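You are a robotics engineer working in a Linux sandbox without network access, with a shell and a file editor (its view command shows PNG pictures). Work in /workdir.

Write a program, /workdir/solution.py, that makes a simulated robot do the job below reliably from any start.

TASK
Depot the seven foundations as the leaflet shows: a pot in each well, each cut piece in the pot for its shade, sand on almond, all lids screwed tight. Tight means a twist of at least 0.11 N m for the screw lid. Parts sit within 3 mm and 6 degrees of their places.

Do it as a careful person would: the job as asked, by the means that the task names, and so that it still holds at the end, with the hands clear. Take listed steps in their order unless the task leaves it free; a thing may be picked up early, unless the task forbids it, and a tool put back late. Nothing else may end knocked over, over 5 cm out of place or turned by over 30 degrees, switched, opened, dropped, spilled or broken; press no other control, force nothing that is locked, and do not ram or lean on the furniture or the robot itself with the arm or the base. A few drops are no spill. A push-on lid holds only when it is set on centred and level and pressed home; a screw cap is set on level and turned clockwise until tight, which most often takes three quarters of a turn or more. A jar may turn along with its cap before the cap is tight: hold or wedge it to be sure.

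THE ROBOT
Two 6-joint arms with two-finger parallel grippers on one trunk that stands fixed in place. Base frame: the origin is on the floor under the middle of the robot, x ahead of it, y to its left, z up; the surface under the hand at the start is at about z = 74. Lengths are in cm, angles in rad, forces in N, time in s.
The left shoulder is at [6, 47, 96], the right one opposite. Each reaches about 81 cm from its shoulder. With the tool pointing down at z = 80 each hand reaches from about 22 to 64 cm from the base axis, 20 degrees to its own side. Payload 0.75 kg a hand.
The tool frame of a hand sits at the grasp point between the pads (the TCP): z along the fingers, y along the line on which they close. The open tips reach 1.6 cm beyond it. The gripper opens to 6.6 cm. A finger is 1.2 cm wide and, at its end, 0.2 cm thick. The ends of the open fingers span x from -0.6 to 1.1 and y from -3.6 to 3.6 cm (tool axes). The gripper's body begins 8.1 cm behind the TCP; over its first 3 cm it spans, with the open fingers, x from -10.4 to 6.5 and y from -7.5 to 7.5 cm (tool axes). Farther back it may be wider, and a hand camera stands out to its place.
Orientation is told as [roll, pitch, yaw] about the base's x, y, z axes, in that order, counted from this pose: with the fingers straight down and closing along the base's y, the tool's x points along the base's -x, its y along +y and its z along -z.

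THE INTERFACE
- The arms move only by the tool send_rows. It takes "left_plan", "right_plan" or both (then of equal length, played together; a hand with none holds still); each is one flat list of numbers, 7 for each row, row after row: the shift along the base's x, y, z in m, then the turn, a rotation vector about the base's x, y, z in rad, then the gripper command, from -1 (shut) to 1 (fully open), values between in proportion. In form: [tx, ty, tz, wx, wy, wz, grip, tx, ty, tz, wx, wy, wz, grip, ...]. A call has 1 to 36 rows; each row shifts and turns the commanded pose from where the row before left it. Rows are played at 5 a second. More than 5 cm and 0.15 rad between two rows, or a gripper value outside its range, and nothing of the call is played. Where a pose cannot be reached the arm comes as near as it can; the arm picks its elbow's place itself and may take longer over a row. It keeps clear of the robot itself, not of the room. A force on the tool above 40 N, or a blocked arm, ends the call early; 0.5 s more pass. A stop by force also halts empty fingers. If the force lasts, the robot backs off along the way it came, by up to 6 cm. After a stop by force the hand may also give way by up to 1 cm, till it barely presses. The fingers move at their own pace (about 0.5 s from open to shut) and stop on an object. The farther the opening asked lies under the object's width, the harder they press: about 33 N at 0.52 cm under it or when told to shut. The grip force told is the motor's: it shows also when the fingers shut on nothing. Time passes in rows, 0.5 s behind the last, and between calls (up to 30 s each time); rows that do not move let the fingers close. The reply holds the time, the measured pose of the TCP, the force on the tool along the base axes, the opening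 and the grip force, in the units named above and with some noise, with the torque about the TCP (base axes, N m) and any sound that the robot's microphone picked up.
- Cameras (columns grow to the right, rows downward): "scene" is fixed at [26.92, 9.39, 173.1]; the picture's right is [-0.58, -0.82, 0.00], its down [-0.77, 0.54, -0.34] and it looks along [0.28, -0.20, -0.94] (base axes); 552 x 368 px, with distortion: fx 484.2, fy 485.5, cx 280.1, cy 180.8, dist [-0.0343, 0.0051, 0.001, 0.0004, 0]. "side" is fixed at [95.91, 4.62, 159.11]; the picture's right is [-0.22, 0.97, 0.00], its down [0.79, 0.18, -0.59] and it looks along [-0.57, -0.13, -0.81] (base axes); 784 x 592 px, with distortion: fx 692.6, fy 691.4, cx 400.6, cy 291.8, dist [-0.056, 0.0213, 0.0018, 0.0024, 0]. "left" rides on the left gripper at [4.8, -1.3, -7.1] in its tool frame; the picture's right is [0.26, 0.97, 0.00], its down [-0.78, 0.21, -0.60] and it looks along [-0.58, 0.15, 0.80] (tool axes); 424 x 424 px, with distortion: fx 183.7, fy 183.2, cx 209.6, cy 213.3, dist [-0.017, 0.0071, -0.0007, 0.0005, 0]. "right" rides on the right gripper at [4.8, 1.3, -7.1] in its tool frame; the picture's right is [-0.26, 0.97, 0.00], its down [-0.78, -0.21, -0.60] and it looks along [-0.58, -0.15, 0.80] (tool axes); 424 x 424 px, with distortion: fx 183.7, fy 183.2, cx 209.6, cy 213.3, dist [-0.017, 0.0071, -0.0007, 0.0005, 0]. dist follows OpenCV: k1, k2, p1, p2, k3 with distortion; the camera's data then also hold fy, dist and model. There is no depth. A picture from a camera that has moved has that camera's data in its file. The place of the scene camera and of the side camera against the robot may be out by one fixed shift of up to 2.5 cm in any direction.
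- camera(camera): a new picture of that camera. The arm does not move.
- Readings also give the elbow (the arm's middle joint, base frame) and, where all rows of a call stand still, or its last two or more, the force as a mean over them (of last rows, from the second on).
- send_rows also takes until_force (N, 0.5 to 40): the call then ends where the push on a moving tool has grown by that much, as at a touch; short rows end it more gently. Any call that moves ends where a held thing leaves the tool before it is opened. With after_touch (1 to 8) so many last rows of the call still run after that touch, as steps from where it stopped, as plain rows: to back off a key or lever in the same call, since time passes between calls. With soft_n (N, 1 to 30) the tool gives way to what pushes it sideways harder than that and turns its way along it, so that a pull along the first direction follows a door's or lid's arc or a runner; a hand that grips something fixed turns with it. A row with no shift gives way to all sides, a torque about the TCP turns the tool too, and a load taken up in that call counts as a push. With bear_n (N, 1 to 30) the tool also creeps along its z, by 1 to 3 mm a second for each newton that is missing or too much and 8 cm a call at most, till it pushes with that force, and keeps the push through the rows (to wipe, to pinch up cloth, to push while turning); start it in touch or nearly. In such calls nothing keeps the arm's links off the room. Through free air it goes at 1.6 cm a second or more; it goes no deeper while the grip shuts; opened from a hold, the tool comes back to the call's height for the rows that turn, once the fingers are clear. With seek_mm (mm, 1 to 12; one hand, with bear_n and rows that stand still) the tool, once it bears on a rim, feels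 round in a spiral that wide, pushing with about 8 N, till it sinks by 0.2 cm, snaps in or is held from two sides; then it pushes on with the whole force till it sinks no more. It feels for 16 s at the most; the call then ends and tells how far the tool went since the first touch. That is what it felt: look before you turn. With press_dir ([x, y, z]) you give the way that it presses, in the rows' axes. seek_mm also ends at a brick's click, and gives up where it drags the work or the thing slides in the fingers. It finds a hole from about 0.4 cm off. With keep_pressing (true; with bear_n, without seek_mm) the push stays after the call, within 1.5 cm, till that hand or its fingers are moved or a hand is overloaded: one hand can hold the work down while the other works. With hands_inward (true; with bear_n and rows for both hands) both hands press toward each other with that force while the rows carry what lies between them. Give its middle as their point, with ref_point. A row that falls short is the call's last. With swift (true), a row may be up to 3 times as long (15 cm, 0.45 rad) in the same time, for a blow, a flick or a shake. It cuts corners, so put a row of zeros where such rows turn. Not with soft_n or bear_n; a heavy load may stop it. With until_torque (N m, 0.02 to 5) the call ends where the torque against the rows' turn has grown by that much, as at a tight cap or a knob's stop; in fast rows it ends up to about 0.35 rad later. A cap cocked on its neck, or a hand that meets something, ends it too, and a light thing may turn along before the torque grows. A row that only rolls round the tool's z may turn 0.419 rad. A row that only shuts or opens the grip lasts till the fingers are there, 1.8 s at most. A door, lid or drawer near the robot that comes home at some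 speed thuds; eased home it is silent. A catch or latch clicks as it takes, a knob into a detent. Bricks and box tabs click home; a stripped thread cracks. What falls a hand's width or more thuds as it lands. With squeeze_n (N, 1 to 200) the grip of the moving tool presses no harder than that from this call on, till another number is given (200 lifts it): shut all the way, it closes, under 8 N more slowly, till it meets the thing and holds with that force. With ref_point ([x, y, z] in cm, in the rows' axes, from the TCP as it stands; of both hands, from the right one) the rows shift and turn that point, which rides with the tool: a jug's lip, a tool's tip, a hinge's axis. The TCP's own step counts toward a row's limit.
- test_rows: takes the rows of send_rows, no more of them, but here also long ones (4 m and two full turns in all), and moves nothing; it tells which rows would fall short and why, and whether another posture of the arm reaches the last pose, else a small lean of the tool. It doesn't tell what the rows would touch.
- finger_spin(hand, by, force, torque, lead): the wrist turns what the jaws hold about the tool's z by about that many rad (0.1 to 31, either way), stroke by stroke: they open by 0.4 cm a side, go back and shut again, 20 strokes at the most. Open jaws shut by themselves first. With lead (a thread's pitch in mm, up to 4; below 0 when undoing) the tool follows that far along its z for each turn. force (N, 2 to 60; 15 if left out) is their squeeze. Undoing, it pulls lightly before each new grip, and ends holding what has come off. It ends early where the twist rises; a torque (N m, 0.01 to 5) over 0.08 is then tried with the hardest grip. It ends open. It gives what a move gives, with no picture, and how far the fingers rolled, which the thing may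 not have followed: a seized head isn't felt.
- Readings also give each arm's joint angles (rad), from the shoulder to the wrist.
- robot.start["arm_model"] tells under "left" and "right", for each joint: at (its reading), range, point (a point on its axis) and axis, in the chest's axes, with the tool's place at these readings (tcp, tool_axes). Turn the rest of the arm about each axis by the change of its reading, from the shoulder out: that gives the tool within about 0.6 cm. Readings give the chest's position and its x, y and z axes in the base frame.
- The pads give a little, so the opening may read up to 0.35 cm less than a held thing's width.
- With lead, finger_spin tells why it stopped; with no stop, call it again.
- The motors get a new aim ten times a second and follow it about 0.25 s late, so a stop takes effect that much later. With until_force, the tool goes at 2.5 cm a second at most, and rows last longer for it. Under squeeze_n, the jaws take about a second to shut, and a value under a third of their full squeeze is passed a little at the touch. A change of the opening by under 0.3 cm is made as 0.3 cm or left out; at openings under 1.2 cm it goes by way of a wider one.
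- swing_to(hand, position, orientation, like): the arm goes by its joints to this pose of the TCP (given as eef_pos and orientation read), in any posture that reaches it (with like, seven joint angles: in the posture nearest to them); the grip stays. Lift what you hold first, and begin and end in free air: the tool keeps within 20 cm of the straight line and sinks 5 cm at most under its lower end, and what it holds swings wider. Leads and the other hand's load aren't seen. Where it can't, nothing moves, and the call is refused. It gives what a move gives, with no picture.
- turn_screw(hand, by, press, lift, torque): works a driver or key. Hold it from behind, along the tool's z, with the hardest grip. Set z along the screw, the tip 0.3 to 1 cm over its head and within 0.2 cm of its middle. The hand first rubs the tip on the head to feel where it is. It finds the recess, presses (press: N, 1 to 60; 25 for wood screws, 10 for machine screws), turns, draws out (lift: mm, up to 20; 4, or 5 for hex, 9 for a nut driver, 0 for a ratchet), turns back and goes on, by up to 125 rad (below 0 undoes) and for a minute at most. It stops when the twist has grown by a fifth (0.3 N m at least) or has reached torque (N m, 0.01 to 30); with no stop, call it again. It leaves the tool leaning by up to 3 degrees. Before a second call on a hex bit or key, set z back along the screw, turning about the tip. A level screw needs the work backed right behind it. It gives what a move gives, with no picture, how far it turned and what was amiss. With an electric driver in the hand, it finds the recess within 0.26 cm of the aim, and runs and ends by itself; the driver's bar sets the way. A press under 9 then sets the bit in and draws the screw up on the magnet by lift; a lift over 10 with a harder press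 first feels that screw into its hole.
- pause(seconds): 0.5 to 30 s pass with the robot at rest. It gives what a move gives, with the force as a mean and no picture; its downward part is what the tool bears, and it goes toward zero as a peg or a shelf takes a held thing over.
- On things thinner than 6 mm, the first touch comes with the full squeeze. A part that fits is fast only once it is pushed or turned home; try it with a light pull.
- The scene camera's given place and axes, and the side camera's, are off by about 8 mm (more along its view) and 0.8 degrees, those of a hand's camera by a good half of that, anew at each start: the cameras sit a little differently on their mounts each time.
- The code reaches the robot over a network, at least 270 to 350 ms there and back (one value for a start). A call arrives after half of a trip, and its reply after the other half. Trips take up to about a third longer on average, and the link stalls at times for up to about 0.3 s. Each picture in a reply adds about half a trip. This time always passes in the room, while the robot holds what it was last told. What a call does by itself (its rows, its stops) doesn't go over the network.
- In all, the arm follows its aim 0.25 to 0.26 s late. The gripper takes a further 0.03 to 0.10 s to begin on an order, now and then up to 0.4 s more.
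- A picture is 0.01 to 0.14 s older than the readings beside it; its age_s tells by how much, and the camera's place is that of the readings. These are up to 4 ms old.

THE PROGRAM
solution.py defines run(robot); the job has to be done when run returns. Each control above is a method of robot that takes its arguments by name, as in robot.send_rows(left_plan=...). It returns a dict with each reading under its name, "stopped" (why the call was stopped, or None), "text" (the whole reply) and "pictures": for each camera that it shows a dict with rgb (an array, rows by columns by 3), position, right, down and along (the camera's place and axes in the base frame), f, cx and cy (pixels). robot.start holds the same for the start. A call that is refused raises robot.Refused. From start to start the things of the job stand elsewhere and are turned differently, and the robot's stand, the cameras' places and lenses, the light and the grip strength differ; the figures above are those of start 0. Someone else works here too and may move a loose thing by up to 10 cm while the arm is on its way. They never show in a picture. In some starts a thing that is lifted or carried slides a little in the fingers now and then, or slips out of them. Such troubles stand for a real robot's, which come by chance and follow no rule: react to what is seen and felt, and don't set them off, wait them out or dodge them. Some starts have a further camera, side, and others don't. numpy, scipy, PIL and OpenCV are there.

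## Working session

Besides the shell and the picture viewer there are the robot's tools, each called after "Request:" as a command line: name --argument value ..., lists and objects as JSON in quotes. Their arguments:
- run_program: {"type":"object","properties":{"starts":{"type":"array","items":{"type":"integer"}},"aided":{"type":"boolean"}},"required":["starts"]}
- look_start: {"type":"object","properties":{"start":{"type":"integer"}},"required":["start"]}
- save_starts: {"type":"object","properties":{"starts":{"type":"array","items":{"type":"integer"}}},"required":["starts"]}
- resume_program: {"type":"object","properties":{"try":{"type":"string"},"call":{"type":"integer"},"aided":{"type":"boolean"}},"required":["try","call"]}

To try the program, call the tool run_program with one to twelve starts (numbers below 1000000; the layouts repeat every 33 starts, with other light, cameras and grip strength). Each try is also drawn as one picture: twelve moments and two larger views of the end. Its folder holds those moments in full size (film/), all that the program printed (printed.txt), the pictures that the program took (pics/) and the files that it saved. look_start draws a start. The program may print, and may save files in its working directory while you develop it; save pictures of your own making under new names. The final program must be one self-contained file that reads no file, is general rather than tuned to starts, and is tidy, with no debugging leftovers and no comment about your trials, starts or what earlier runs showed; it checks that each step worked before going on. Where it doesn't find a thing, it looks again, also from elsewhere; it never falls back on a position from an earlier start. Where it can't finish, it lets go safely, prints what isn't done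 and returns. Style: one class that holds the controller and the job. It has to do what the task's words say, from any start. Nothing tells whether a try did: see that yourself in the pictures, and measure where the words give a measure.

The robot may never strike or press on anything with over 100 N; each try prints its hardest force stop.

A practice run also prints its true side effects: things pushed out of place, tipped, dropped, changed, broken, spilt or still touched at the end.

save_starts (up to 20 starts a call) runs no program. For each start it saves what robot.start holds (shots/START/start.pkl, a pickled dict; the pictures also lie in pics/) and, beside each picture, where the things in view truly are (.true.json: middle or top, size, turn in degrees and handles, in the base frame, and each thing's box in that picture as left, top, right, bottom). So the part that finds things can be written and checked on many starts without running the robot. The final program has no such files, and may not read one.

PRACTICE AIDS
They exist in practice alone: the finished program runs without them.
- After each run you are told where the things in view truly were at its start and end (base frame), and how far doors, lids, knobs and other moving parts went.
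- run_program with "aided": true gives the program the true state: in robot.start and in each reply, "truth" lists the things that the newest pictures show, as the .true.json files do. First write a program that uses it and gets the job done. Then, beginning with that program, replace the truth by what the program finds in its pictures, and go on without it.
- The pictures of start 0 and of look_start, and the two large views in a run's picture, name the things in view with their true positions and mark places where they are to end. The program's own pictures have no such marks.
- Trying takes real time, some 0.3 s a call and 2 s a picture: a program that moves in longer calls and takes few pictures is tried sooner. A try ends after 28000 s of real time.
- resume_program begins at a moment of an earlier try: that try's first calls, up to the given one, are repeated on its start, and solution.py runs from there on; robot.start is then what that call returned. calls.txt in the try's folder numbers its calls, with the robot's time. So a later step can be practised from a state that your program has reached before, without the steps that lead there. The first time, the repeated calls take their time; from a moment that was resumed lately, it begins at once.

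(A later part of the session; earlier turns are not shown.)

```bash
cd /workdir && cat src/d_job.py
```

```text
    # ------------------------------------------------------------ finding things

    def of_kind(self, kind):
        return [thing for thing in self.things if thing.kind is kind]

    def missing(self, kind):
        return len(self.of_kind(kind)) < kind.count

    def discover(self, views, kind):
        """Add what the views show of a kind and is not yet known."""
        fits = detect(views, kind)
        if kind in PIECES:
            stick = pose((STICK_X, STICK_Y[PIECES.index(kind)], PIECE_Z))
            seen = [refine(view, kind, stick, spread(0.2, 1e-4), 0.3) for view in views]
            if sum(fit.score > 1.1 for fit in seen) >= 2:
                fits.insert(0, Record(pose=stick, score=1, vote=1))
        for fit in fits:
            gaps = [norm(thing.pose[:2, 3] - fit.pose[:2, 3]) - 0.35 * (thing.kind.width + kind.width) for thing in self.things]
            if self.missing(kind) and min(gaps) > 0:
                self.things.append(Record(kind=kind, pose=fit.pose, loose=True))
                print("found", kind.name, fit.pose[:3, 3].round(1), round(np.degrees(tilt_of(fit.pose))), round(fit.score, 2), round(fit.vote, 2))  #DBG

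    def vantages(self, arm, point):
        """Poses from which the hand camera sees the table about a point."""
        facing = self.bearing(arm, point)
        for ahead, yaw in ((-6, 0), (0, 0.9), (6, 0), (0, -0.9)):
            spot = point + turn(facing * Z) @ (ahead * X)
            tool = self.within_reach(arm, pose((*spot[:2], 91), pointing(facing + yaw, 0)))
            if self.reaches(arm, tool, REACH + 1) and self.room(carry(tool, hand_points(OPEN))) > 1.5:
                yield tool

    def tour(self, arm, targets):
        self.take_turn(arm)
        views = []
        for target in targets:
            self.travel(arm, target, width=OPEN)
            views.append(self.look(arm))
            self.note("tour", views[-1])  #DBG
        return views

    def search(self, kind, near=None):
        """Look for missing things of a kind: about the given place, then over the whole table."""
        tours = [] if near is None else [(self.active, self.vantages(self.active, near))]
        for arm in sorted(self.arms, key=lambda arm: arm is not self.active):
            side = 1 if arm is self.left else -1
            for spot in ((-14, 8), (-8, 30), (14, 32)):
                tours.append((arm, self.vantages(arm, np.array([spot[0], side * spot[1], MAT_Z]))))
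        for arm, targets in tours:
            if self.missing(kind):
                print("search", kind.name, arm.name)  #DBG
                self.discover(self.tour(arm, targets), kind)

    def prepare(self):
        self.find_fixture()
        views = self.calibrate(self.left) + self.calibrate(self.right)
        for view in views: self.note("survey", view)  #DBG
        for kind in (POT, LID):
            self.discover(views, kind)
        for kind in (POT, LID):
            self.search(kind)

    # ------------------------------------------------------------ planning

    @staticmethod
    def bearing(arm, point):
        return np.arctan2(point[1] - arm.base[1, 3], point[0] - arm.base[0, 3])

    def stretch(self, arm, tool):
        return norm(wrist_of(forward(self.joints(arm, tool))))

    def comfort(self, arm, tool, opening, ignore, reach=REACH):
        """How well the hand fits into this pose, or None if it does not."""
        if any((np.abs(twist_between(tool, failed)) < (1, 1, 1, 0.3, 0.3, 0.3)).all() for failed in self.failed_grips):
            return None
        if not (self.reaches(arm, tool, reach - 0.4) and self.reaches(arm, shifted(tool, 3.5 * Z))):
            return None
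        hand = carry(tool, hand_points(opening))
        room, headroom = self.room(hand, ignore), self.headroom(hand)
        if room < 0.25 or headroom < 0.03:
            return None
        return min(room, 1.2) + 3 * min(headroom, 0.4) - abs(np.sin(self.joints(arm, tool)[5])) - 0.3 * abs(self.joints(arm, tool)[5])

    def stance(self, arm, kind, frame, lean, opening, ignore, reach=REACH):
        """The best yaw of the hand about a thing in this pose, or None."""
        options = [(self.comfort(arm, frame @ grip_pose(kind, yaw, lean), opening, ignore, reach), yaw) for yaw in kind.turns]
        return max((option for option in options if option[0] is not None), default=(None, None))[1]

    def plan(self, arm, thing, start, goal, leans, reach, ignore):
        """The first of the leans with which the arm can take the thing from the start to the goal, or None."""
        kind, ignore = thing.kind, [thing, *ignore]
        for cost, lean in enumerate(leans):
            give = self.stance(arm, kind, goal, lean, kind.width + 0.8, ignore, reach)
            take = None if give is None else self.stance(arm, kind, start, lean, kind.width + 1.4, ignore)
            if take is not None:
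                cost += self.stretch(arm, goal @ grip_pose(kind, give, lean)) / 3
                return Record(arm=arm, thing=thing, lean=lean, cost=cost, grip=grip_pose(kind, take, lean),
                              goal=goal @ pose(rotation=turn((give - take) * Z)))
        return None

    def best_plan(self, thing, start, goal, fine=False, ignore=()):
        """The easier plan of the two arms.  Fine work is done with the camera overhead and the arm well bent."""
        leans, reach = (OVERHEAD, STEADY_REACH if thing.kind is LID else REACH) if fine else (UPRIGHT, REACH)
        plans = [self.plan(arm, thing, start, goal, leans, reach, ignore) for arm in self.arms]
        return min(filter(None, plans), key=lambda plan: plan.cost, default=None)

    def free_spots(self, thing):
        """Free places on the mat in front of the palette, those best reached by both arms first."""
        spots = [np.array([x, y, MAT_Z]) for x in (-12.3, -10.5, -8.7) for y in np.arange(-24, 24.1, 1.5)]
        spots = [spot for spot in spots if self.room(spot[None] + 0.5 * Z, [thing]) > 4.2]
        return sorted(spots, key=lambda spot: max(norm(spot - arm.base[:3, 3]) for arm in self.arms))

    def relay_plan(self, thing, goal, fine, ignore):
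        """A plan to set the thing down where it can be taken on to the goal.  Its cost is the larger of the two."""
        plans = []
        for spot in self.free_spots(thing)[:24:3]:
            first = self.best_plan(thing, thing.pose, pose(spot, turn(np.pi / 4 * Z)))
            second = first and self.best_plan(thing, first.goal, goal, fine, ignore)
            if second:
                plans.append((first.cost + second.cost, altered(first, cost=max(first.cost, second.cost))))
        return min(plans, key=lambda option: option[0], default=(None, None))[1]

    def fetch(self, kind, goal, side, ignore=()):
        """Take up the loose thing that lies farthest to the given side, in a grip that suits the goal."""
        fine = kind is not POT
        if not any(thing.loose for thing in self.of_kind(kind)):
            self.search(kind)
        for thing in sorted(self.of_kind(kind), key=lambda thing: -side * thing.pose[1, 3]):
            if not thing.loose:
                continue
            plan = self.best_plan(thing, thing.pose, goal, fine, ignore)
            aslant = fine and tilt_of(thing.pose) > 0.06
            if plan is None or aslant or plan.lean > np.radians(25):
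                relay = self.relay_plan(thing, goal, fine, ignore)
                if relay and (plan is None or aslant or relay.cost < plan.cost - 2.5):
                    print("relay", relay.goal[:3, 3], plan and np.degrees(plan.lean))  #DBG
                    self.pick(relay)
                    self.put_down(relay.arm, relay.goal)
                    plan = self.best_plan(thing, thing.pose, goal, fine, ignore)
            if plan:
                self.pick(plan)
                return plan
        return None

    # ------------------------------------------------------------ taking and letting go

    def sight(self, arm, thing):
        """Measure a thing that lies right before the hand.  A piece on its stick is a landmark instead."""
        kind, view = thing.kind, self.look(arm)
        on_stick = thing.pose[2, 3] > RACK_Z + 3
        if on_stick:
            fit = refine(view, kind, thing.pose, spread(0.25, 1e-3), 0.4, self.tool(arm)[:3, 3])
        else:
            fit = measure([view], kind, thing.pose[:3, 3], 0.8)
        print("   sight", round(fit.score, 2), fit.pose[:3, 3] - thing.pose[:3, 3], view.fit.matched)  #DBG
        self.note("sight", view, kind, fit.pose)  #DBG
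        if fit.score < kind.clear:
            raise Lost(thing)
        if on_stick:
            self.correct(arm, fit, slack=LANDMARK_SLACK)
        else:
            change = yaw_of(thing.pose) - yaw_of(fit.pose)
            change = np.round(change / (np.pi / 2)) * np.pi / 2 if kind is POT else change
            thing.pose = fit.pose @ pose(rotation=turn(change * Z))

    def close(self, arm, kind):
        """Shut the fingers gently while the arm stays as it is.  Returns whether they hold such a thing."""
        self.play(arm, [arm.q], then=0, hold=1, free=False, squeeze_n=kind.squeeze)
        for _ in range(3):
            if arm.reply[arm.name + "_grip_force"] < 0.5 * kind.squeeze:
                self.play(arm, [], hold=2, free=False)
        return abs(arm.width - kind.width) < 0.35

    def pick(self, plan):
        arm, thing, kind = plan.arm, plan.thing, plan.thing.kind
        print("pick", kind.name, arm.name, round(np.degrees(plan.lean)), thing.pose[:3, 3].round(1), "call", self.robot.n)  #DBG
        self.take_turn(arm)
        self.failed_grips.append(thing.pose @ plan.grip)
        self.travel(arm, shifted(thing.pose @ plan.grip, (kind.height + 1.3) * Z), width=kind.width + 2.9)
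        self.sight(arm, thing)
        tool = thing.pose @ plan.grip
        self.move(arm, shifted(tool, (kind.height - kind.grip_height + 0.6) * Z), tool, step=1.5, width=kind.width + 1.4, hold=2)
        if norm(twist_between(self.tool(arm), tool)[:3]) > 0.7:
            raise Lost(thing)
        self.settle(arm, tool, 0.1, 0.1, 0.02)
        if not self.close(arm, kind):
            raise Lost(thing)
        self.failed_grips.pop()
        arm.held, arm.hold = thing, inv(self.tool(arm)) @ thing.pose
        arm.hold[1, 3] -= middle_of(kind, arm.hold)[1]
        arm.grasp = arm.hold
        print("   grip", arm.width, arm.reply[arm.name + "_grip_force"], twist_between(self.tool(arm), tool)[:3])  #DBG
        self.move(arm, shifted(self.tool(arm), 2.0 * Z), hold=2)
        if kind is POT:
            self.check_hold(arm)

    def check_hold(self, arm):
        """Measure how the held thing sits in the fingers.  Returns the view."""
        view, kind = self.look(arm), arm.held.kind
        grasp = self.tool(arm) @ arm.grasp
        doubt = spread(0.15, 0.03) if kind is POT else spread((0.15, 0.15, 0.005), 0.002)
        fit = refine(view, kind, grasp, doubt, 0.4)
        print("   hold", round(fit.score, 2), fit.twist, view.fit.matched, view.fit.twist[:3])  #DBG
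        self.note("hold", view, kind, fit.pose, grasp)  #DBG
        if fit.score > kind.clear:
            arm.hold = inv(self.tool(arm)) @ fit.pose
        return view

    def held_pose(self, arm):
        return self.tool(arm) @ arm.hold

    def bring(self, arm, goal, height):
        """Carry the held thing to the given height above the goal."""
        self.travel(arm, shifted(goal, height * Z) @ inv(arm.hold))

    def let_go(self, arm, rest=None, rise=3.0):
        thing, arm.held = arm.held, None
        thing.pose = self.held_pose(arm)
        self.play(arm, [arm.q if rest is None else rest], width=thing.kind.width + 0.7, free=False, lead=False)
        if arm.width < thing.kind.width + 0.3:
            self.play(arm, [], free=False)
        print("   let go", twist_between(thing.pose, self.held_pose(arm)), arm.width, arm.reply[arm.name + "_grip_force"])  #DBG
        self.note("open", self.hand_view(arm), thing.kind, self.held_pose(arm))  #DBG
        self.move(arm, shifted(self.tool(arm), rise * Z), hold=2)

    def put_down(self, arm, goal):
        thing = arm.held
        self.bring(arm, goal, 1.5)
        self.check_hold(arm)
        self.move(arm, shifted(goal, -0.1 * Z) @ inv(arm.hold), step=0.7, hold=1, free=False)
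        self.let_go(arm)
        thing.pose = resting(thing.kind, thing.pose[:3, 3], yaw_of(thing.pose), "mat")

    def recover(self, thing):
        """Open the hand, draw it back and look for the thing that was lost."""
        arm, near = self.active, self.tool(self.active)[:3, 3]
        print("LOST", thing and thing.kind.name, "held" if arm.held else "", near, "call", self.robot.n)  #DBG
        arm.held = None
        self.things = [other for other in self.things if other is not thing]
        self.play(arm, [arm.q], then=max(arm.width, thing.kind.width if thing else 0) + 0.7, hold=1, free=False)
        self.move(arm, self.within_reach(arm, shifted(self.tool(arm), 5 * Z)), hold=2)
        if thing:
            self.search(thing.kind, near)

    # ------------------------------------------------------------ pots

    def insert_pot(self, arm, goal):
        """Dip one corner into the well, push it into the well's corner, then level the pot and lower it."""
        inward = np.sign(arm.base[:3, 3] - goal[:3, 3]) * (1, 1, 0)
        corner = goal[:3, 3] + POT_HALF * inward

        def slanted(slant, push, height):
            frame = nudge(goal, np.r_[push * inward + height * Z, slant * np.cross(Z, inward)], corner)
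            return frame @ inv(arm.hold)

        self.travel(arm, slanted(0.1, -0.25, WELL_DEPTH + 0.9))
        view = self.look(arm)
        self.note("over", view, POT, self.held_pose(arm))  #DBG
        self.move(arm, slanted(0.1, -0.25, WELL_DEPTH + 0.2), hold=2)
        self.settle(arm, slanted(0.1, -0.25, WELL_DEPTH + 0.2), 0.12, 0.15, 0.02)
        for stage in ((0.1, -0.25, WELL_DEPTH - 0.5), (0.1, 0.25, WELL_DEPTH - 0.6), (0, 0.2, -0.1), (0, 0, -0.2)):
            self.move(arm, slanted(*stage), step=0.4, hold=1, free=False)
        error = twist_between(goal, self.held_pose(arm))
        print("   inserted", error)  #DBG
        return error[2] < 0.3

    @staticmethod
    def find_neck(views, frame):
        """Fit the neck of a pot that stands in its well."""
        return fit_edges([tinted(view, POT) for view in views], neck_edges, frame, spread((0.06, 0.06, 0.03), 0.003), (2, 1.5, 1.5), least=1.0)

    def place_pot(self, well):
        plan = self.fetch(POT, well.pose, -1)
        if not plan:
            return False
        arm, pot = plan.arm, plan.thing
        if not self.insert_pot(arm, plan.goal):
            self.move(arm, shifted(self.tool(arm), 2.5 * Z), hold=2)
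            self.put_down(arm, pose(self.free_spots(pot)[0], plan.goal[:3, :3]))
            return False
        self.let_go(arm)
        view = self.look(arm)
        fit = self.find_neck([view], well.pose)
        print("   neck", round(fit.share, 2), fit.matched, fit.twist[:2])  #DBG
        self.note("placed", view, POT, fit.pose)  #DBG
        pot.pose, pot.loose, well.pot = fit.pose, False, pot
        return True

    # ------------------------------------------------------------ pieces

    @staticmethod
    def find_face(views, kind, frame, pivot=None):
        """Fit the top of a piece that lies in its pot."""
        face = altered(kind, edges=partial(face_edges, kind.height))
        views = [tinted(view, kind) for view in views]
        start = scan(views, face, [frame], square_of_shifts(0.42, step=0.06))
        return fit_edges(views, face.edges, frame, spread((0.3, 0.3, 0.02), 0.003), (2.5, 2, 1.5, 1.5), pivot, kind.least, kind.noise,
                         np.r_[(start - frame)[:3, 3], 0, 0, 0])

    def examine(self, arm, well, piece):
        """Measure the pot's neck and the piece in it from above and from both sides.  Returns the piece's fit."""
        above, views = self.tool(arm), [self.look(arm)]
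        back = -3 * turn(self.bearing(arm, above[:3, 3]) * Z) @ X
        for swing in np.array([5.5, -5.5]) / norm((above - arm.base)[:2, 3]):
            self.travel(arm, nudge(above, np.r_[back, swing * Z], arm.base[:3, 3]))
            views.append(self.look(arm))
        neck = self.find_neck(views, well.pose)
        well.pot.pose = pose((*neck.pose[:2, 3], well.pose[2, 3]))
        seat = shifted(well.pot.pose, (POT_FLOOR + sum(other.kind.height for other in well.pieces if other is not piece)) * Z)
        fit = self.find_face(views, piece.kind, seat)
        piece.pose = pose((*fit.pose[:2, 3], seat[2, 3]))
        print("   piece", piece.kind.name, round(fit.share, 2), fit.twist[:3], "pot", round(neck.share, 2), neck.twist[:3])  #DBG
        for view in views: self.note("examine", view, piece.kind, piece.pose, well.pot.pose)  #DBG
        return fit

    def place_piece(self, kind, well):
        """Lower the piece into the pot's neck as far as the fingers allow and release it there."""
        rim = well.pose[2, 3] + POT_HEIGHT
        plan = self.fetch(kind, shifted(well.pose, (POT_HEIGHT - 0.2) * Z), 0, [well.pot, *well.pieces])
        if not plan:
            return False
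        arm, piece = plan.arm, plan.thing
        self.bring(arm, shifted(plan.goal, 0.2 * Z), 1.6)
        for height in (0.7, 0.0):
            self.check_hold(arm)
            goal = pose((*well.pot.pose[:2, 3], rim), plan.goal[:3, :3])
            tool = goal @ inv(arm.hold)
            tool = shifted(tool, (rim + 0.25 + height - carry(tool, hand_points(kind.width))[:, 2].min()) * Z)
            self.move(arm, tool, step=0.7, hold=2)
        n = self.robot.n  #DBG
        rest = self.ease(arm, (tool @ arm.hold)[:3, 3], 0.05, 0.15, tries=25)
        self.note("drop", self.hand_view(arm), kind, self.held_pose(arm), goal)  #DBG
        print("   at", twist_between(goal, self.held_pose(arm)), "tries", self.robot.n - n - 1, "call", self.robot.n)  #DBG
        self.let_go(arm, rest)
        self.examine(arm, well, piece)
        piece.loose = False
        well.pieces.append(piece)
        return True

    # ------------------------------------------------------------ lids

    def find_lid(self, arm, guess):
        """Fit a lid that sits on its pot."""
        view = self.look(arm)
        fit = refine(view, LID, guess, spread((0.1, 0.1, 0.3), 0.05), 0.4)
        self.note("rest", view, LID, fit.pose, guess)  #DBG
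        return fit

    def sight_through_lid(self, arm, well):
        """Measure the held lid and, as a landmark, the piece that shows through its window."""
        view, piece = self.check_hold(arm), well.pieces[-1]
        window = hide(altered(view, hidden=0 * view.hidden), [carry(self.held_pose(arm), LID_WINDOW[0] * 0.9 + LID_HEIGHT * Z)], 0)
        fit = self.find_face([altered(view, hidden=1 - window.hidden)], piece.kind, piece.pose, self.tool(arm)[:3, 3])
        print("   under", round(fit.share, 2), fit.matched, fit.twist[:2])  #DBG
        if fit.matched > 12:
            self.correct(arm, fit, slack=LANDMARK_SLACK)

    def place_lid(self, well):
        """Centre the lid, bring its skirt just over the neck and let it settle on the thread by itself."""
        rim = shifted(well.pose, POT_HEIGHT * Z)
        plan = self.fetch(LID, shifted(rim, -LID_START * Z), 1, [well.pot, *well.pieces])
        if not plan:
            return False
        arm, lid = plan.arm, plan.thing
        top = pose((*well.pot.pose[:2, 3], rim[2, 3]), plan.goal[:3, :3])
        self.bring(arm, top, 1.6)
        self.check_hold(arm)
        self.move(arm, shifted(top, 0.8 * Z) @ inv(arm.hold), step=0.7, hold=2)
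        self.move(arm, shifted(top, 0.25 * Z) @ inv(arm.hold), step=0.7, hold=2)
        self.sight_through_lid(arm, well)
        n = self.robot.n  #DBG
        rest = self.ease(arm, top[:3, 3] - 0.1 * Z, 0.035, 0.05, partial(self.sight_through_lid, arm, well))
        print("   hover", twist_between(top, self.held_pose(arm)), "tries", self.robot.n - n, "call", self.robot.n)  #DBG
        self.note("hover", self.hand_view(arm), LID, self.held_pose(arm), top)  #DBG
        if rest is None:
            self.move(arm, shifted(self.tool(arm), 2.0 * Z), hold=2)
            self.put_down(arm, pose(self.free_spots(lid)[0], plan.goal[:3, :3]))
            return False
        self.let_go(arm, rest, 2.0)
        fit = self.find_lid(arm, shifted(top, -LID_START * Z))
        print("   rest", round(fit.score, 2), twist_between(top, fit.pose)[:5])  #DBG
        if fit.score < LID.clear:
            raise Lost(lid)
        lid.pose, lid.loose, well.lid = pose((*fit.pose[:2, 3], top[2, 3] - LID_START)), False, lid
        return True

    def stroke_plan(self, well):
        """The arm, lean and half angle of the longest easy turning stroke on this well's lid."""
        options, ignore = [], [well.lid, well.pot, *well.pieces]
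        for arm, lean in itertools.product(self.arms, np.radians(np.arange(0, 43, 3))):
            facing = self.bearing(arm, well.pose[:3, 3])
            for half in np.arange(0.3, 1.85, 0.15):
                ends = [well.lid.pose @ grip_pose(LID, facing + side * half, lean) for side in (1, -1)]
                if any(self.comfort(arm, end, LID.width + 1.2, ignore) is None for end in ends):
                    break
                options.append(Record(arm=arm, lean=lean, half=half, facing=facing))
        return max(options, key=lambda option: np.log(option.half) - 3 * option.lean, default=None)

    def stroke(self, arm, well, grip, half):
        """Turn the gripped lid clockwise, in small steps near the thread's end.  Returns the twist if that has risen."""
        seated = well.lid.pose
        hold, yaw = inv(self.tool(arm)) @ seated, half
        hold[1, 3] -= middle_of(LID, hold)[1]
        while yaw > 0.05 - half:
            step = min(yaw + half, np.clip(FREE_TURN - well.turned, 0.15, 0.9))
            seated[2, 3] -= LID_PITCH * step / (2 * np.pi) * (well.turned < FREE_TURN + 1)
            axis = pose((*(self.tool(arm) @ hold)[:2, 3], seated[2, 3] - 0.1))
            yaws = np.linspace(yaw, yaw - step, int(step / 0.12) + 3)[1:]
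            self.play(arm, [self.joints(arm, axis @ grip(angle)) for angle in yaws], hold=1, free=False, until_torque=0.3)
            yaw, well.turned = yaw - step, well.turned + step
            twist = abs(np.dot(arm.reply[arm.name + "_moment"], forward(arm.q)[:3, 2]) / forward(arm.q)[2, 2])
            print(f"      {well.turned:.2f}:{twist:.2f}", arm.reply[arm.name + "_moment"], twist_between(seated @ grip(yaw), self.tool(arm))[[0, 1, 2, 5]], np.round(arm.reply[arm.name + "_ft_force"]), arm.width)  #DBG
            if arm.reply["stopped"] or twist > 0.24 or arm.width < LID.width - 0.4:
                return twist, yaw
        return None, yaw

    def tighten(self, well):
        """Turn the lid, stroke by stroke, until the twist is well over that asked for."""
        plan = self.stroke_plan(well)
        if not plan:
            return False
        arm, lid = plan.arm, well.lid
        print("   strokes", arm.name, round(np.degrees(plan.lean)), round(plan.half, 2), "call", self.robot.n)  #DBG

        def grip(yaw):
            return grip_pose(LID, plan.facing + yaw, plan.lean)

        self.take_turn(arm)
        self.travel(arm, shifted(lid.pose, 1.6 * Z) @ grip(plan.half), width=LID.width + 1.2)
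        fit = self.find_lid(arm, lid.pose)
        if fit.score > LID.clear:
            lid.pose = pose(fit.pose[:3, 3])
        while True:
            self.move(arm, lid.pose @ grip(plan.half), hold=2)
            self.settle(arm, lid.pose @ grip(plan.half), 0.08, 0.12, 0.02)
            if not self.close(arm, LID):
                raise Lost(None)
            twist, yaw = self.stroke(arm, well, grip, plan.half)
            self.play(arm, [arm.q], then=LID.width + 1.2, hold=1, free=False)
            if twist is not None or well.turned > 10:
                break
            self.play(arm, [self.joints(arm, shifted(lid.pose, 0.15 * Z) @ grip(angle)) for angle in np.arange(yaw, plan.half, 0.14)])
        self.move(arm, shifted(self.tool(arm), 2.0 * Z), hold=2)
        self.travel(arm, shifted(lid.pose, 2.2 * Z) @ grip(0))
        fit = self.find_lid(arm, lid.pose)
        gap = fit.pose[2, 3] - (well.pose[2, 3] + POT_HEIGHT - LID_END)
        print("   screwed", round(fit.score, 2), round(gap, 2), twist, "call", self.robot.n)  #DBG
        well.tight = twist is not None and gap < 0.15
        return True

    # ------------------------------------------------------------ the job

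    def attempt(self, step, *arguments):
        """Do one step of the job, several times over if need be."""
        for _ in range(5):
            try:
                if step(*arguments):
                    return True
            except Lost as lost:
                self.recover(*lost.args)
        return False

    def work(self):
        self.prepare()
        self.checkpoint("ready")  #DBG
        for well in reversed(self.wells):
            self.attempt(self.place_pot, well)
        self.checkpoint("pots")  #DBG
        for kind, well in zip(PIECES, self.wells + self.wells[-1:]):
            if well.pot:
                self.attempt(self.place_piece, kind, well)
        self.checkpoint("pieces")  #DBG
        for well in self.wells:
            if well.pieces and self.attempt(self.place_lid, well):
                self.checkpoint(f"lid{well.pose[1, 3]:.0f}")  #DBG
                self.attempt(self.tighten, well)
        for arm in self.arms:
            self.park(arm)
        print([(bool(well.pot), len(well.pieces), bool(well.lid), bool(well.tight)) for well in self.wells])  #DBG
```

```bash
cd /workdir && cat src/a_geo.py
```

```text
"""Depot seven foundations: pots into the palette's wells, pieces into the pots, lids screwed on.

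Lengths are in cm and angles in rad.  A pose is a 4 x 4 matrix; a twist is a shift followed by a
rotation vector.  The work frame is the palette's: its origin lies under the middle of the row of
wells, y runs along the row and z is the height above the floor.
"""
import itertools
from functools import partial
from types import SimpleNamespace as Record

import cv2
import numpy as np
from numpy.linalg import inv, norm
from scipy.spatial.transform import Rotation

X, Y, Z = np.eye(3)
DOWN = np.diag([-1.0, 1.0, -1.0])

# The work place.
TABLE_Z, MAT_Z, PALETTE_Z, RACK_Z, STICK_Z = 74.0, 74.8, 76.0, 76.93, 81.2
WORK_AREA = (-23.0, 30.0, -50.0, 50.0)
MAT = (-15.2, 12.88, -28.05, 28.05)
PALETTE = (-4.62, 2.64, -18.62, 18.62)
RACK = (7.56, 11.75, -17.19, 17.19)
SWATCH = (-3.27, -2.29, 1.785)
WELL_Y = 6.3 * (2.5 - np.arange(6))
WELL_HALF, WELL_DEPTH = 1.865, 0.8
STICK_X, STICK_Y, STICK_RADIUS, SOCKET_RADIUS = 9.65, 5.0 * (3 - np.arange(7)), 0.99, 1.34
SHADES = ("cocoa", "chestnut", "amber", "toffee", "honey", "almond", "sand")

# The arms.  Joints: azimuth, shoulder, elbow, forearm roll, wrist pitch, spin.
UPPER_ARM, FOREARM, HAND = np.array([5.955, 0.0, 30.0]), 30.0, 19.97
REACH, STEADY_REACH = 59.0, 54.0  # of the wrist; near full stretch the arm is too unsteady for fine work
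PLATFORM, PLATFORM_Z = (-50.0, 18.0, -90.0, 90.0), 83.0  # the robot's own shelf, in its base frame
JOINT_LOW = np.array([-2.6, -1.6, 0.3, -2.9, 0.25, -2.82])
JOINT_HIGH = np.array([2.6, 1.15, 2.9, 2.9, 2.1, 2.82])
FRICTION_BAND = np.array([2.8, 13.0, 6.0, 2.5, 3.0, 3.0]) * 1e-3
SAG, SAG_DOUBT = np.array([0, 0.3, 0.4, 0.5, 0, 0]) * 1e-3, np.array([0.01, 0.15, 0.2, 1.0, 1.0, 0.01]) * 1e-3
AIM_DOUBT = np.array([0.4, 0.4, 0.6, 0.012, 0.012, 0.008])
ARM_ERROR = np.r_[[0.05] * 6, [2.5] * 3, 0.01, 0.01, 0.001, [0.1] * 3, [0.003] * 3]
LOCAL_ERROR = np.array([0.06, 0.06, 0.06, 0.005, 0.005, 0.003])
ROW_UNITS = np.array([100, 100, 100, 1, 1, 1])
OPEN = 6.6
TIP = np.array([0.31, 0.0, 1.66])
MOUNT = {"left": (4.8, -1.27, -7.05, -0.544, -0.418, 1.264), "right": (4.8, 1.27, -7.05, -0.448, -0.583, 1.759)}


# ---------------------------------------------------------------- poses and kinematics

def turn(vector):
    return cv2.Rodrigues(np.asarray(vector, float))[0]


def pose(position=(0, 0, 0), rotation=np.eye(3)):
    result = np.eye(4)
    result[:3, :3], result[:3, 3] = rotation, position
    return result


def carry(frame, points):
    return np.asarray(points, float) @ frame[:3, :3].T + frame[:3, 3]


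def nudge(frame, twist, pivot=None):
    """The pose turned about the pivot (its own origin by default) and shifted."""
    pivot = frame[:3, 3] if pivot is None else pivot
    rotation = turn(twist[3:])
    return pose(pivot + rotation @ (frame[:3, 3] - pivot) + twist[:3], rotation @ frame[:3, :3])


def shifted(frame, shift):
    return pose(frame[:3, 3] + shift, frame[:3, :3])


def twist_between(start, end):
    return np.r_[end[:3, 3] - start[:3, 3], Rotation.from_matrix(end[:3, :3] @ start[:3, :3].T).as_rotvec()]


def pointing(yaw, lean):
    """Tool axes with the fingers down, then leaning forward, then turned about the vertical."""
    return turn(yaw * Z) @ turn(-lean * Y) @ DOWN


def spread(shift, angle):
    """Covariance of a twist from its standard deviations."""
    return np.diag(np.r_[np.broadcast_to(shift, 3), np.broadcast_to(angle, 3)] ** 2.0)


def above_block(points, area, top):
    """Distance of points from a block that stands on the table."""
    gaps = np.c_[np.maximum(area[0] - points[:, 0], points[:, 0] - area[1]),
                 np.maximum(area[2] - points[:, 1], points[:, 1] - area[3]), points[:, 2] - top]
    return norm(np.maximum(gaps, 0), axis=1) + np.minimum(gaps.max(1), 0)


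def above_post(points, centre, radius, top):
    gaps = np.c_[norm(points[:, :2] - centre[:2], axis=1) - radius, points[:, 2] - top]
    return norm(np.maximum(gaps, 0), axis=1) + np.minimum(gaps.max(1), 0)


def forward(q):
    """Pose of the tool in the shoulder's frame."""
    axes = turn(q[0] * Z) @ turn(q[1] * Y)
    elbow = axes @ UPPER_ARM
    axes = axes @ turn(q[2] * Y)
    wrist = elbow + FOREARM * axes[:, 2]
    axes = axes @ turn(q[3] * Z) @ turn(q[4] * Y) @ turn(q[5] * Z)
    return pose(wrist + HAND * axes[:, 2], axes)


def wrist_of(tool):
    return tool[:3, 3] - HAND * tool[:3, 2]


def arm_angles(wrist):
    """The first three joints, elbow up, for a place of the wrist."""
    upper, crank = norm(UPPER_ARM), np.arctan2(UPPER_ARM[0], UPPER_ARM[2])
    span = np.clip(norm(wrist), 1.0, upper + FOREARM - 1e-6)
    lift = np.arccos((upper ** 2 + span ** 2 - FOREARM ** 2) / (2 * upper * span))
    bend = np.arccos((span ** 2 - upper ** 2 - FOREARM ** 2) / (2 * upper * FOREARM))
    slope = np.arctan2(norm(wrist[:2]), wrist[2])
    return np.array([np.arctan2(wrist[1], wrist[0]), slope - lift - crank, bend + crank])


def backward(tool):
    """Joints for a pose of the tool in the shoulder's frame."""
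    q = arm_angles(wrist_of(tool))
    rest = (turn(q[0] * Z) @ turn((q[1] + q[2]) * Y)).T @ tool[:3, :3]
    return np.r_[q, np.arctan2(rest[1, 2], rest[0, 2]), np.arccos(np.clip(rest[2, 2], -1, 1)),
                 np.arctan2(rest[2, 1], -rest[2, 0])]


def jacobian(function, q):
    base = function(q)
    return np.array([twist_between(base, function(q + step)) for step in 1e-5 * np.eye(len(q))]).T / 1e-5


# ---------------------------------------------------------------- pictures

def make_view(picture):
    axes = np.array([picture["right"], picture["down"], picture["along"]], float).T
    u, _, vt = np.linalg.svd(axes)
    rgb = np.asarray(picture["rgb"], np.float32)
    return Record(pose=pose(picture["position"], u @ vt), rgb=rgb, grey=rgb.mean(2),
                  focal=np.array([picture["f"], picture.get("fy", picture["f"])]),
                  centre=np.array([picture["cx"], picture["cy"]]), lens=np.array(picture.get("dist", np.zeros(5))),
                  hidden=np.zeros(rgb.shape[:2], np.uint8))


def altered(record, **changes):
    return Record(**{**vars(record), **changes})


def project(view, points):
    local = (points - view.pose[:3, 3]) @ view.pose[:3, :3]
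    depth = np.maximum(local[..., 2], 1e-3)
    x, y = local[..., 0] / depth, local[..., 1] / depth
    k1, k2, p1, p2 = view.lens[:4]
    r2 = np.minimum(x * x + y * y, 4.0)
    scale = 1 + r2 * (k1 + r2 * k2)
    pixels = np.stack([x * scale + 2 * p1 * x * y + p2 * (r2 + 2 * x * x),
                       y * scale + 2 * p2 * x * y + p1 * (r2 + 2 * y * y)], -1)
    return np.clip(pixels * view.focal + view.centre, -4000, 4000)


def sample(image, pixels, method=cv2.INTER_CUBIC):
    flat = pixels.reshape(-1, 2).astype(np.float32)
    padded = np.concatenate([flat, np.zeros((1024 - len(flat) % 1024, 2), np.float32)]).reshape(-1, 1024, 2)
    values = cv2.remap(image, padded, None, method, borderMode=cv2.BORDER_REPLICATE)
    return values.reshape((-1,) + image.shape[2:])[:len(flat)].reshape(pixels.shape[:-1] + image.shape[2:])


def in_sight(view, pixels, margin=3):
    size = np.array(view.hidden.shape[::-1])
    inside = ((pixels > margin) & (pixels < size - 1 - margin)).all(-1)
    return inside & (sample(view.hidden, pixels, cv2.INTER_NEAREST) == 0)


def hide(view, hulls, margin=3):
    """A copy of the view in which the given convex bodies are masked."""
    mask = np.zeros_like(view.hidden)
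    for points in hulls:
        if ((points - view.pose[:3, 3]) @ view.pose[:3, 2]).max() > 1:
            cv2.fillConvexPoly(mask, cv2.convexHull(project(view, points).round().astype(np.int32)), 1)
    return altered(view, hidden=view.hidden | cv2.dilate(mask, np.ones((2 * margin + 1,) * 2, np.uint8)))


def white_balance(views):
    """Gains that turn the palette's white into a neutral 200."""
    spots = np.array([(x, y, PALETTE_Z) for x in (-1, 0, 1) for y in (WELL_Y[1:] + WELL_Y[:-1]) / 2])
    colours = [sample(view.rgb, project(view, spots))[in_sight(view, project(view, spots))] for view in views]
    return np.float32(200 / np.median(np.concatenate(colours), 0))


def plane_grid(area, height, step):
    x, y = np.meshgrid(np.arange(area[0], area[1], step), np.arange(area[2], area[3], step), indexing="ij")
    return np.stack([x, y, np.full_like(x, height)], -1)


# ---------------------------------------------------------------- edge models
# An edge model has one row for each sample: its point, the edge's direction and the brighter side.

def line_edge(start, end, bright, count, trim=0.05):
    start, end = np.array(start, float), np.array(end, float)
    points = start + np.linspace(trim, 1 - trim, count)[:, None] * (end - start)
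    return np.c_[points, np.tile(np.r_[(end - start) / norm(end - start), bright], (count, 1))]


def rectangle_edges(area, height, inward, step, trim):
    x0, x1, y0, y1 = area
    corners = np.array([[x0, y0, height], [x1, y0, height], [x1, y1, height], [x0, y1, height]])
    edges = []
    for start, end in zip(corners, np.roll(corners, -1, 0)):
        length = norm(end - start)
        edges.append(line_edge(start, end, inward * np.cross(Z, end - start) / length,
                               max(2, int(length / step)), min(trim / length, 0.35)))
    return np.concatenate(edges)


def circle(radius, count):
    """An outline: points and outward normals."""
    angles = (np.arange(count) + 0.5) * 2 * np.pi / count
    normals = np.c_[np.cos(angles), np.sin(angles), np.zeros(count)]
    return radius * normals, normals


def rounded_rectangle(area, radius, step):
    """An outline: points and outward normals."""
    x0, x1, y0, y1 = np.add(area, (radius, -radius, radius, -radius))
    corners = np.array([[x1, y0, 0], [x1, y1, 0], [x0, y1, 0], [x0, y0, 0]])
    cores, angles = [], []
    for k, (start, end) in enumerate(zip(corners, np.roll(corners, -1, 0))):
        count = int(norm(end - start) / step) + 2
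        cores += [*np.linspace(start, end, count), end, end, end]
        angles += [90 * k] * count + [90 * k + 20, 90 * k + 45, 90 * k + 70]
    normals = np.c_[np.cos(np.radians(angles)), np.sin(np.radians(angles)), np.zeros(len(angles))]
    return np.array(cores) + radius * normals, normals


def silhouette(outline, low, high, eye, bright=-1):
    """Edges of a prism where its surface turns away from the eye; bright is -1 if the prism is the brighter."""
    points, normals = outline
    facing = ((eye - points) * normals).sum(1) > 0
    edges = [np.c_[points + height * Z, np.cross(Z, normals), bright * (normals + cap * Z)]
             [facing != (cap * (eye[2] - height) > 0)] for height, cap in ((low, -1), (high, 1))]
    for index in np.flatnonzero(facing != np.roll(facing, 1)):
        point, normal = (points[index] + points[index - 1]) / 2, normals[index] + normals[index - 1]
        edges.append(line_edge(point + low * Z, point + high * Z, bright * normal, 3, 0.25))
    return np.concatenate(edges)


def flanks(centre, radius, low, high, eye):
    """The two outlines of a dark upright cylinder."""
    away = (centre - eye) * (1, 1, 0)
    away, sine = away / (norm(away) + 1e-9), radius / max(norm(away), 1.01 * radius)
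    normals = [side * np.cross(Z, away) * np.sqrt(1 - sine ** 2) - away * sine for side in (1, -1)]
    return np.concatenate([line_edge(centre + radius * n + low * Z, centre + radius * n + high * Z, n, 6) for n in normals])


def resolved(edges, room, eye):
    """The edges that the eye can tell from a neighbouring edge which lies off them by room."""
    sight = edges[:, :3] - eye
    across = np.cross(sight, edges[:, 3:6])
    return edges[np.abs((across * room).sum(1)) > 0.02 * norm(across, axis=1) * norm(sight, axis=1)]


MAT_OUTLINE = rounded_rectangle(MAT, 1.5, 1.0)
RACK_OUTLINE = rounded_rectangle(RACK, 0.02, 0.7)
SOCKET_EDGES = np.concatenate([np.c_[points + (STICK_X, y, RACK_Z), np.cross(Z, normals), normals]
                               for y in STICK_Y for points, normals in [circle(SOCKET_RADIUS, 18)]])
BORDER_EDGES = rectangle_edges(PALETTE, PALETTE_Z, 1, 0.6, 1.9)
SWATCH_EDGES = np.concatenate([rectangle_edges((*SWATCH[:2], y - SWATCH[2], y + SWATCH[2]), PALETTE_Z, -1, 0.45, 0.3)
                               for y in WELL_Y])
WELL_EDGES = np.concatenate([rectangle_edges((-WELL_HALF, WELL_HALF, y - WELL_HALF, y + WELL_HALF), PALETTE_Z, -1, 0.5, 0.45)
                             for y in WELL_Y])
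PALETTE_EDGES = np.concatenate([BORDER_EDGES, SWATCH_EDGES, WELL_EDGES])


def rough_fixture_edges(eye):
    return np.concatenate([PALETTE_EDGES, silhouette(MAT_OUTLINE, TABLE_Z + 0.25, MAT_Z, eye, 1)])


def facing(edges, eye):
    """How squarely the bright side of each level edge is turned toward the eye."""
    sight = (eye - edges[:, :3]) * (1, 1, 0)
    return (sight * edges[:, 6:]).sum(1) / (norm(sight, axis=1) + 1e-9)


def clear_of_rack(edges, eye):
    """The edges that the rack does not hide."""
    slopes = (eye - edges[:, :3]) / (eye[2] - edges[:, 2:3])
    gaps = [above_block(edges[:, :3] + slopes * (height - edges[:, 2:3]), RACK, 99) for height in (RACK_Z - 1, RACK_Z)]
    return edges[np.min(gaps, 0) > 0.5]


def fixture_edges(eye):
    side_shows = facing(BORDER_EDGES, eye)[:, None] < 0
    rack = silhouette(RACK_OUTLINE, MAT_Z + 0.13, RACK_Z, eye)
    return np.concatenate([
        clear_of_rack(silhouette(MAT_OUTLINE, TABLE_Z + 0.25, MAT_Z, eye, 1), eye),
        resolved(BORDER_EDGES, np.where(side_shows, (PALETTE_Z - MAT_Z) * Z, 0.9 * BORDER_EDGES[:, 6:]), eye),
        resolved(SWATCH_EDGES, SWATCH_EDGES[:, 6:] * (0.55, 1.5, 0), eye),
        resolved(WELL_EDGES, WELL_EDGES[:, 6:] * np.where(WELL_EDGES[:, :1] < 0, (0.4, 0.9, 0), (0.75, 0.9, 0)), eye),
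        rack[rack[:, 0] < RACK[1] - 1.5], SOCKET_EDGES[facing(SOCKET_EDGES, eye) > 0.1],
        *(flanks(np.array([STICK_X, y, 0]), STICK_RADIUS, RACK_Z + 1.0, STICK_Z - 0.7, eye) for y in STICK_Y)])


def finger_edges(width):
    """Outlines of both fingers in the tool's frame."""
    edges = []
    for side in (1, -1):
        near, far, far_root, outer, outer_root = np.array(
            [[0.793, 0, 1.68], [-0.166, 0, 1.656], [-2.406, 0.615, -4.5], [0.793, 0.21, 1.68], [1.543, 1.771, -2]]
        ) * (1, side, 1) + side * width / 2 * Y
        edges += [line_edge(far, far_root, -side * Y, 24, 0.03), line_edge(outer, outer_root, Z, 24, 0.03),
                  line_edge(near, far, -side * Y, 8, 0.25)]
    return np.concatenate(edges)


def finger_hulls(width):
    hull = np.array([[0.8, 0, 1.68], [0.8, 0.21, 1.68], [-0.17, 0, 1.66], [-2.4, 0.6, -4.5], [-3, 0.8, -6.3],
                     [1.54, 1.77, -2], [2.2, 3.6, -2.6], [2.2, 7, -2.6], [1.8, 0.5, -4.5], [-1, 1, -7.5], [0, 7, -6]])
    return [(hull + width / 2 * Y) * (1, side, 1) for side in (1, -1)]


# ---------------------------------------------------------------- fitting models to pictures

def edge_pixels(view, frame, edges):
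    """Visible samples of an edge model: points, pixels and normals toward the brighter side."""
    points = carry(frame, edges[:, :3])
    pixels = project(view, points)
    along = project(view, carry(frame, edges[:, :3] + 0.01 * edges[:, 3:6])) - pixels
    bright = project(view, carry(frame, edges[:, :3] + 0.01 * edges[:, 6:9])) - pixels
    normals = np.c_[-along[:, 1], along[:, 0]] / (norm(along, axis=1, keepdims=True) + 1e-12)
    normals *= np.where((normals * bright).sum(1) < 0, -1, 1)[:, None]
    seen = in_sight(view, pixels) & ((points - view.pose[:3, 3]) @ view.pose[:3, 2] > 1)
    return points[seen], pixels[seen], normals[seen], seen


def find_steps(image, pixels, normals, reach, least):
    """Offsets along the normals to the nearest strong rise in brightness or change of colour, and whether there is one."""
    offsets = np.arange(-reach - 1.5, reach + 1.51, 0.5)
    across = np.c_[-normals[:, 1], normals[:, 0]]
    profile = sum(sample(image, (pixels + k * across)[:, None] + offsets[:, None] * normals[:, None])
                  for k in (-1, 0, 1)) / 3
    slope, offsets = (profile[:, 4:] - profile[:, :-4]) / 2, offsets[2:-2]
    slope = norm(slope, axis=2) / np.sqrt(3) if slope.ndim == 3 else slope
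    best = np.argmax((slope * np.exp(-0.5 * (offsets / (1.5 * reach)) ** 2))[:, 1:-1], 1) + 1
    before, peak, after = (slope[np.arange(len(best)), best + k] for k in (-1, 0, 1))
    found = (peak >= before) & (peak >= after) & (peak > least)
    return np.where(found, offsets[best] + 0.25 * (before - after) / np.minimum(before - 2 * peak + after, -1e-6), 0), found


def pixel_gradients(view, points, pixels, normals, pivot):
    """How far each sample moves along its normal for a twist of the body about the pivot."""
    by_shift = np.stack([((project(view, points + 1e-3 * axis) - pixels) * normals).sum(1) for axis in np.eye(3)], 1) / 1e-3
    return np.c_[by_shift, np.cross(points - pivot, by_shift)]


def fit_edges(views, shape, frame, covariance, reaches, pivot=None, least=3.0, noise=0.5, twist=np.zeros(6)):
    """Refine the pose of a body whose edge model is shape(eye), from a guess of the given covariance."""
    pivot = frame[:3, 3] if pivot is None else pivot
    prior = inv(covariance)
    for reach in reaches:
        current, parts = nudge(frame, twist, pivot), []
        for view in views:
            edges = shape(carry(inv(current), view.pose[:3, 3]))
            points, pixels, normals, _ = edge_pixels(view, current, edges)
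            parts.append((pixel_gradients(view, points, pixels, normals, pivot + twist[:3]),
                          *find_steps(view.grey, pixels, normals, reach, least)))
        gradients, offsets, found = (np.concatenate(column) for column in zip(*parts))
        step = np.zeros(6)
        for _ in range(4):
            weights = found / (1 + ((offsets - gradients @ step) / (0.3 * reach)) ** 2) ** 2 / noise ** 2
            information = gradients.T @ (gradients * weights[:, None])
            step = np.linalg.solve(information + prior, gradients.T @ (weights * offsets) - prior @ twist)
        twist = twist + step
    matched = int((found & (np.abs(offsets - gradients @ step) < 1)).sum())
    return Record(pose=nudge(frame, twist, pivot), twist=twist, information=information, matched=matched,
                  share=matched / max(len(found), 1), evidence=(information + prior) @ twist)


def search_fixture(view, centre, span, yaws, tilts):
    """Find the fixture in a picture whose camera pose is only roughly known.  Returns the best fit."""
    step, eye = 0.3, view.pose[:3, 3]
    half = np.array([6.0, 20.0])
    template = np.zeros((*np.ceil(2 * half / step).astype(int), 2), np.float32)
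    np.add.at(template, tuple(((PALETTE_EDGES[:, :2] + half) / step).round().astype(int).T), PALETTE_EDGES[:, 6:8])
    grid = plane_grid((-half[0] - span, half[0] + span, -half[1] - span, half[1] + span), PALETTE_Z, step)
    guesses = []
    for yaw, roll, pitch in itertools.product(yaws, tilts, tilts):
        frame = nudge(pose((*centre[:2], 0), turn(yaw * Z)), np.array([0, 0, 0, roll, pitch, 0]), eye)
        pixels = project(view, carry(frame, grid))
        flat = cv2.GaussianBlur(np.log(sample(view.grey, pixels, cv2.INTER_LINEAR) + 20), (0, 0), 1.0)
        slopes = np.dstack(np.gradient(flat))
        slopes *= (in_sight(view, pixels) / (norm(slopes, axis=2) + 0.02))[..., None]
        scores = cv2.matchTemplate(slopes.astype(np.float32), template, cv2.TM_CCORR)
        cell = np.unravel_index(scores.argmax(), scores.shape)
        guesses.append((scores.max(), frame @ pose((*(np.array(cell) * step - span), 0))))
    guesses.sort(key=lambda guess: -guess[0])
    fits = [fit_edges([view], rough_fixture_edges, frame, spread(2.0, 0.08), (8, 6, 4, 3, 2, 2, 1.5),
                      carry(frame, PALETTE_Z * Z)) for _, frame in guesses[:4]]
    return max(fits, key=lambda fit: fit.matched)
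```

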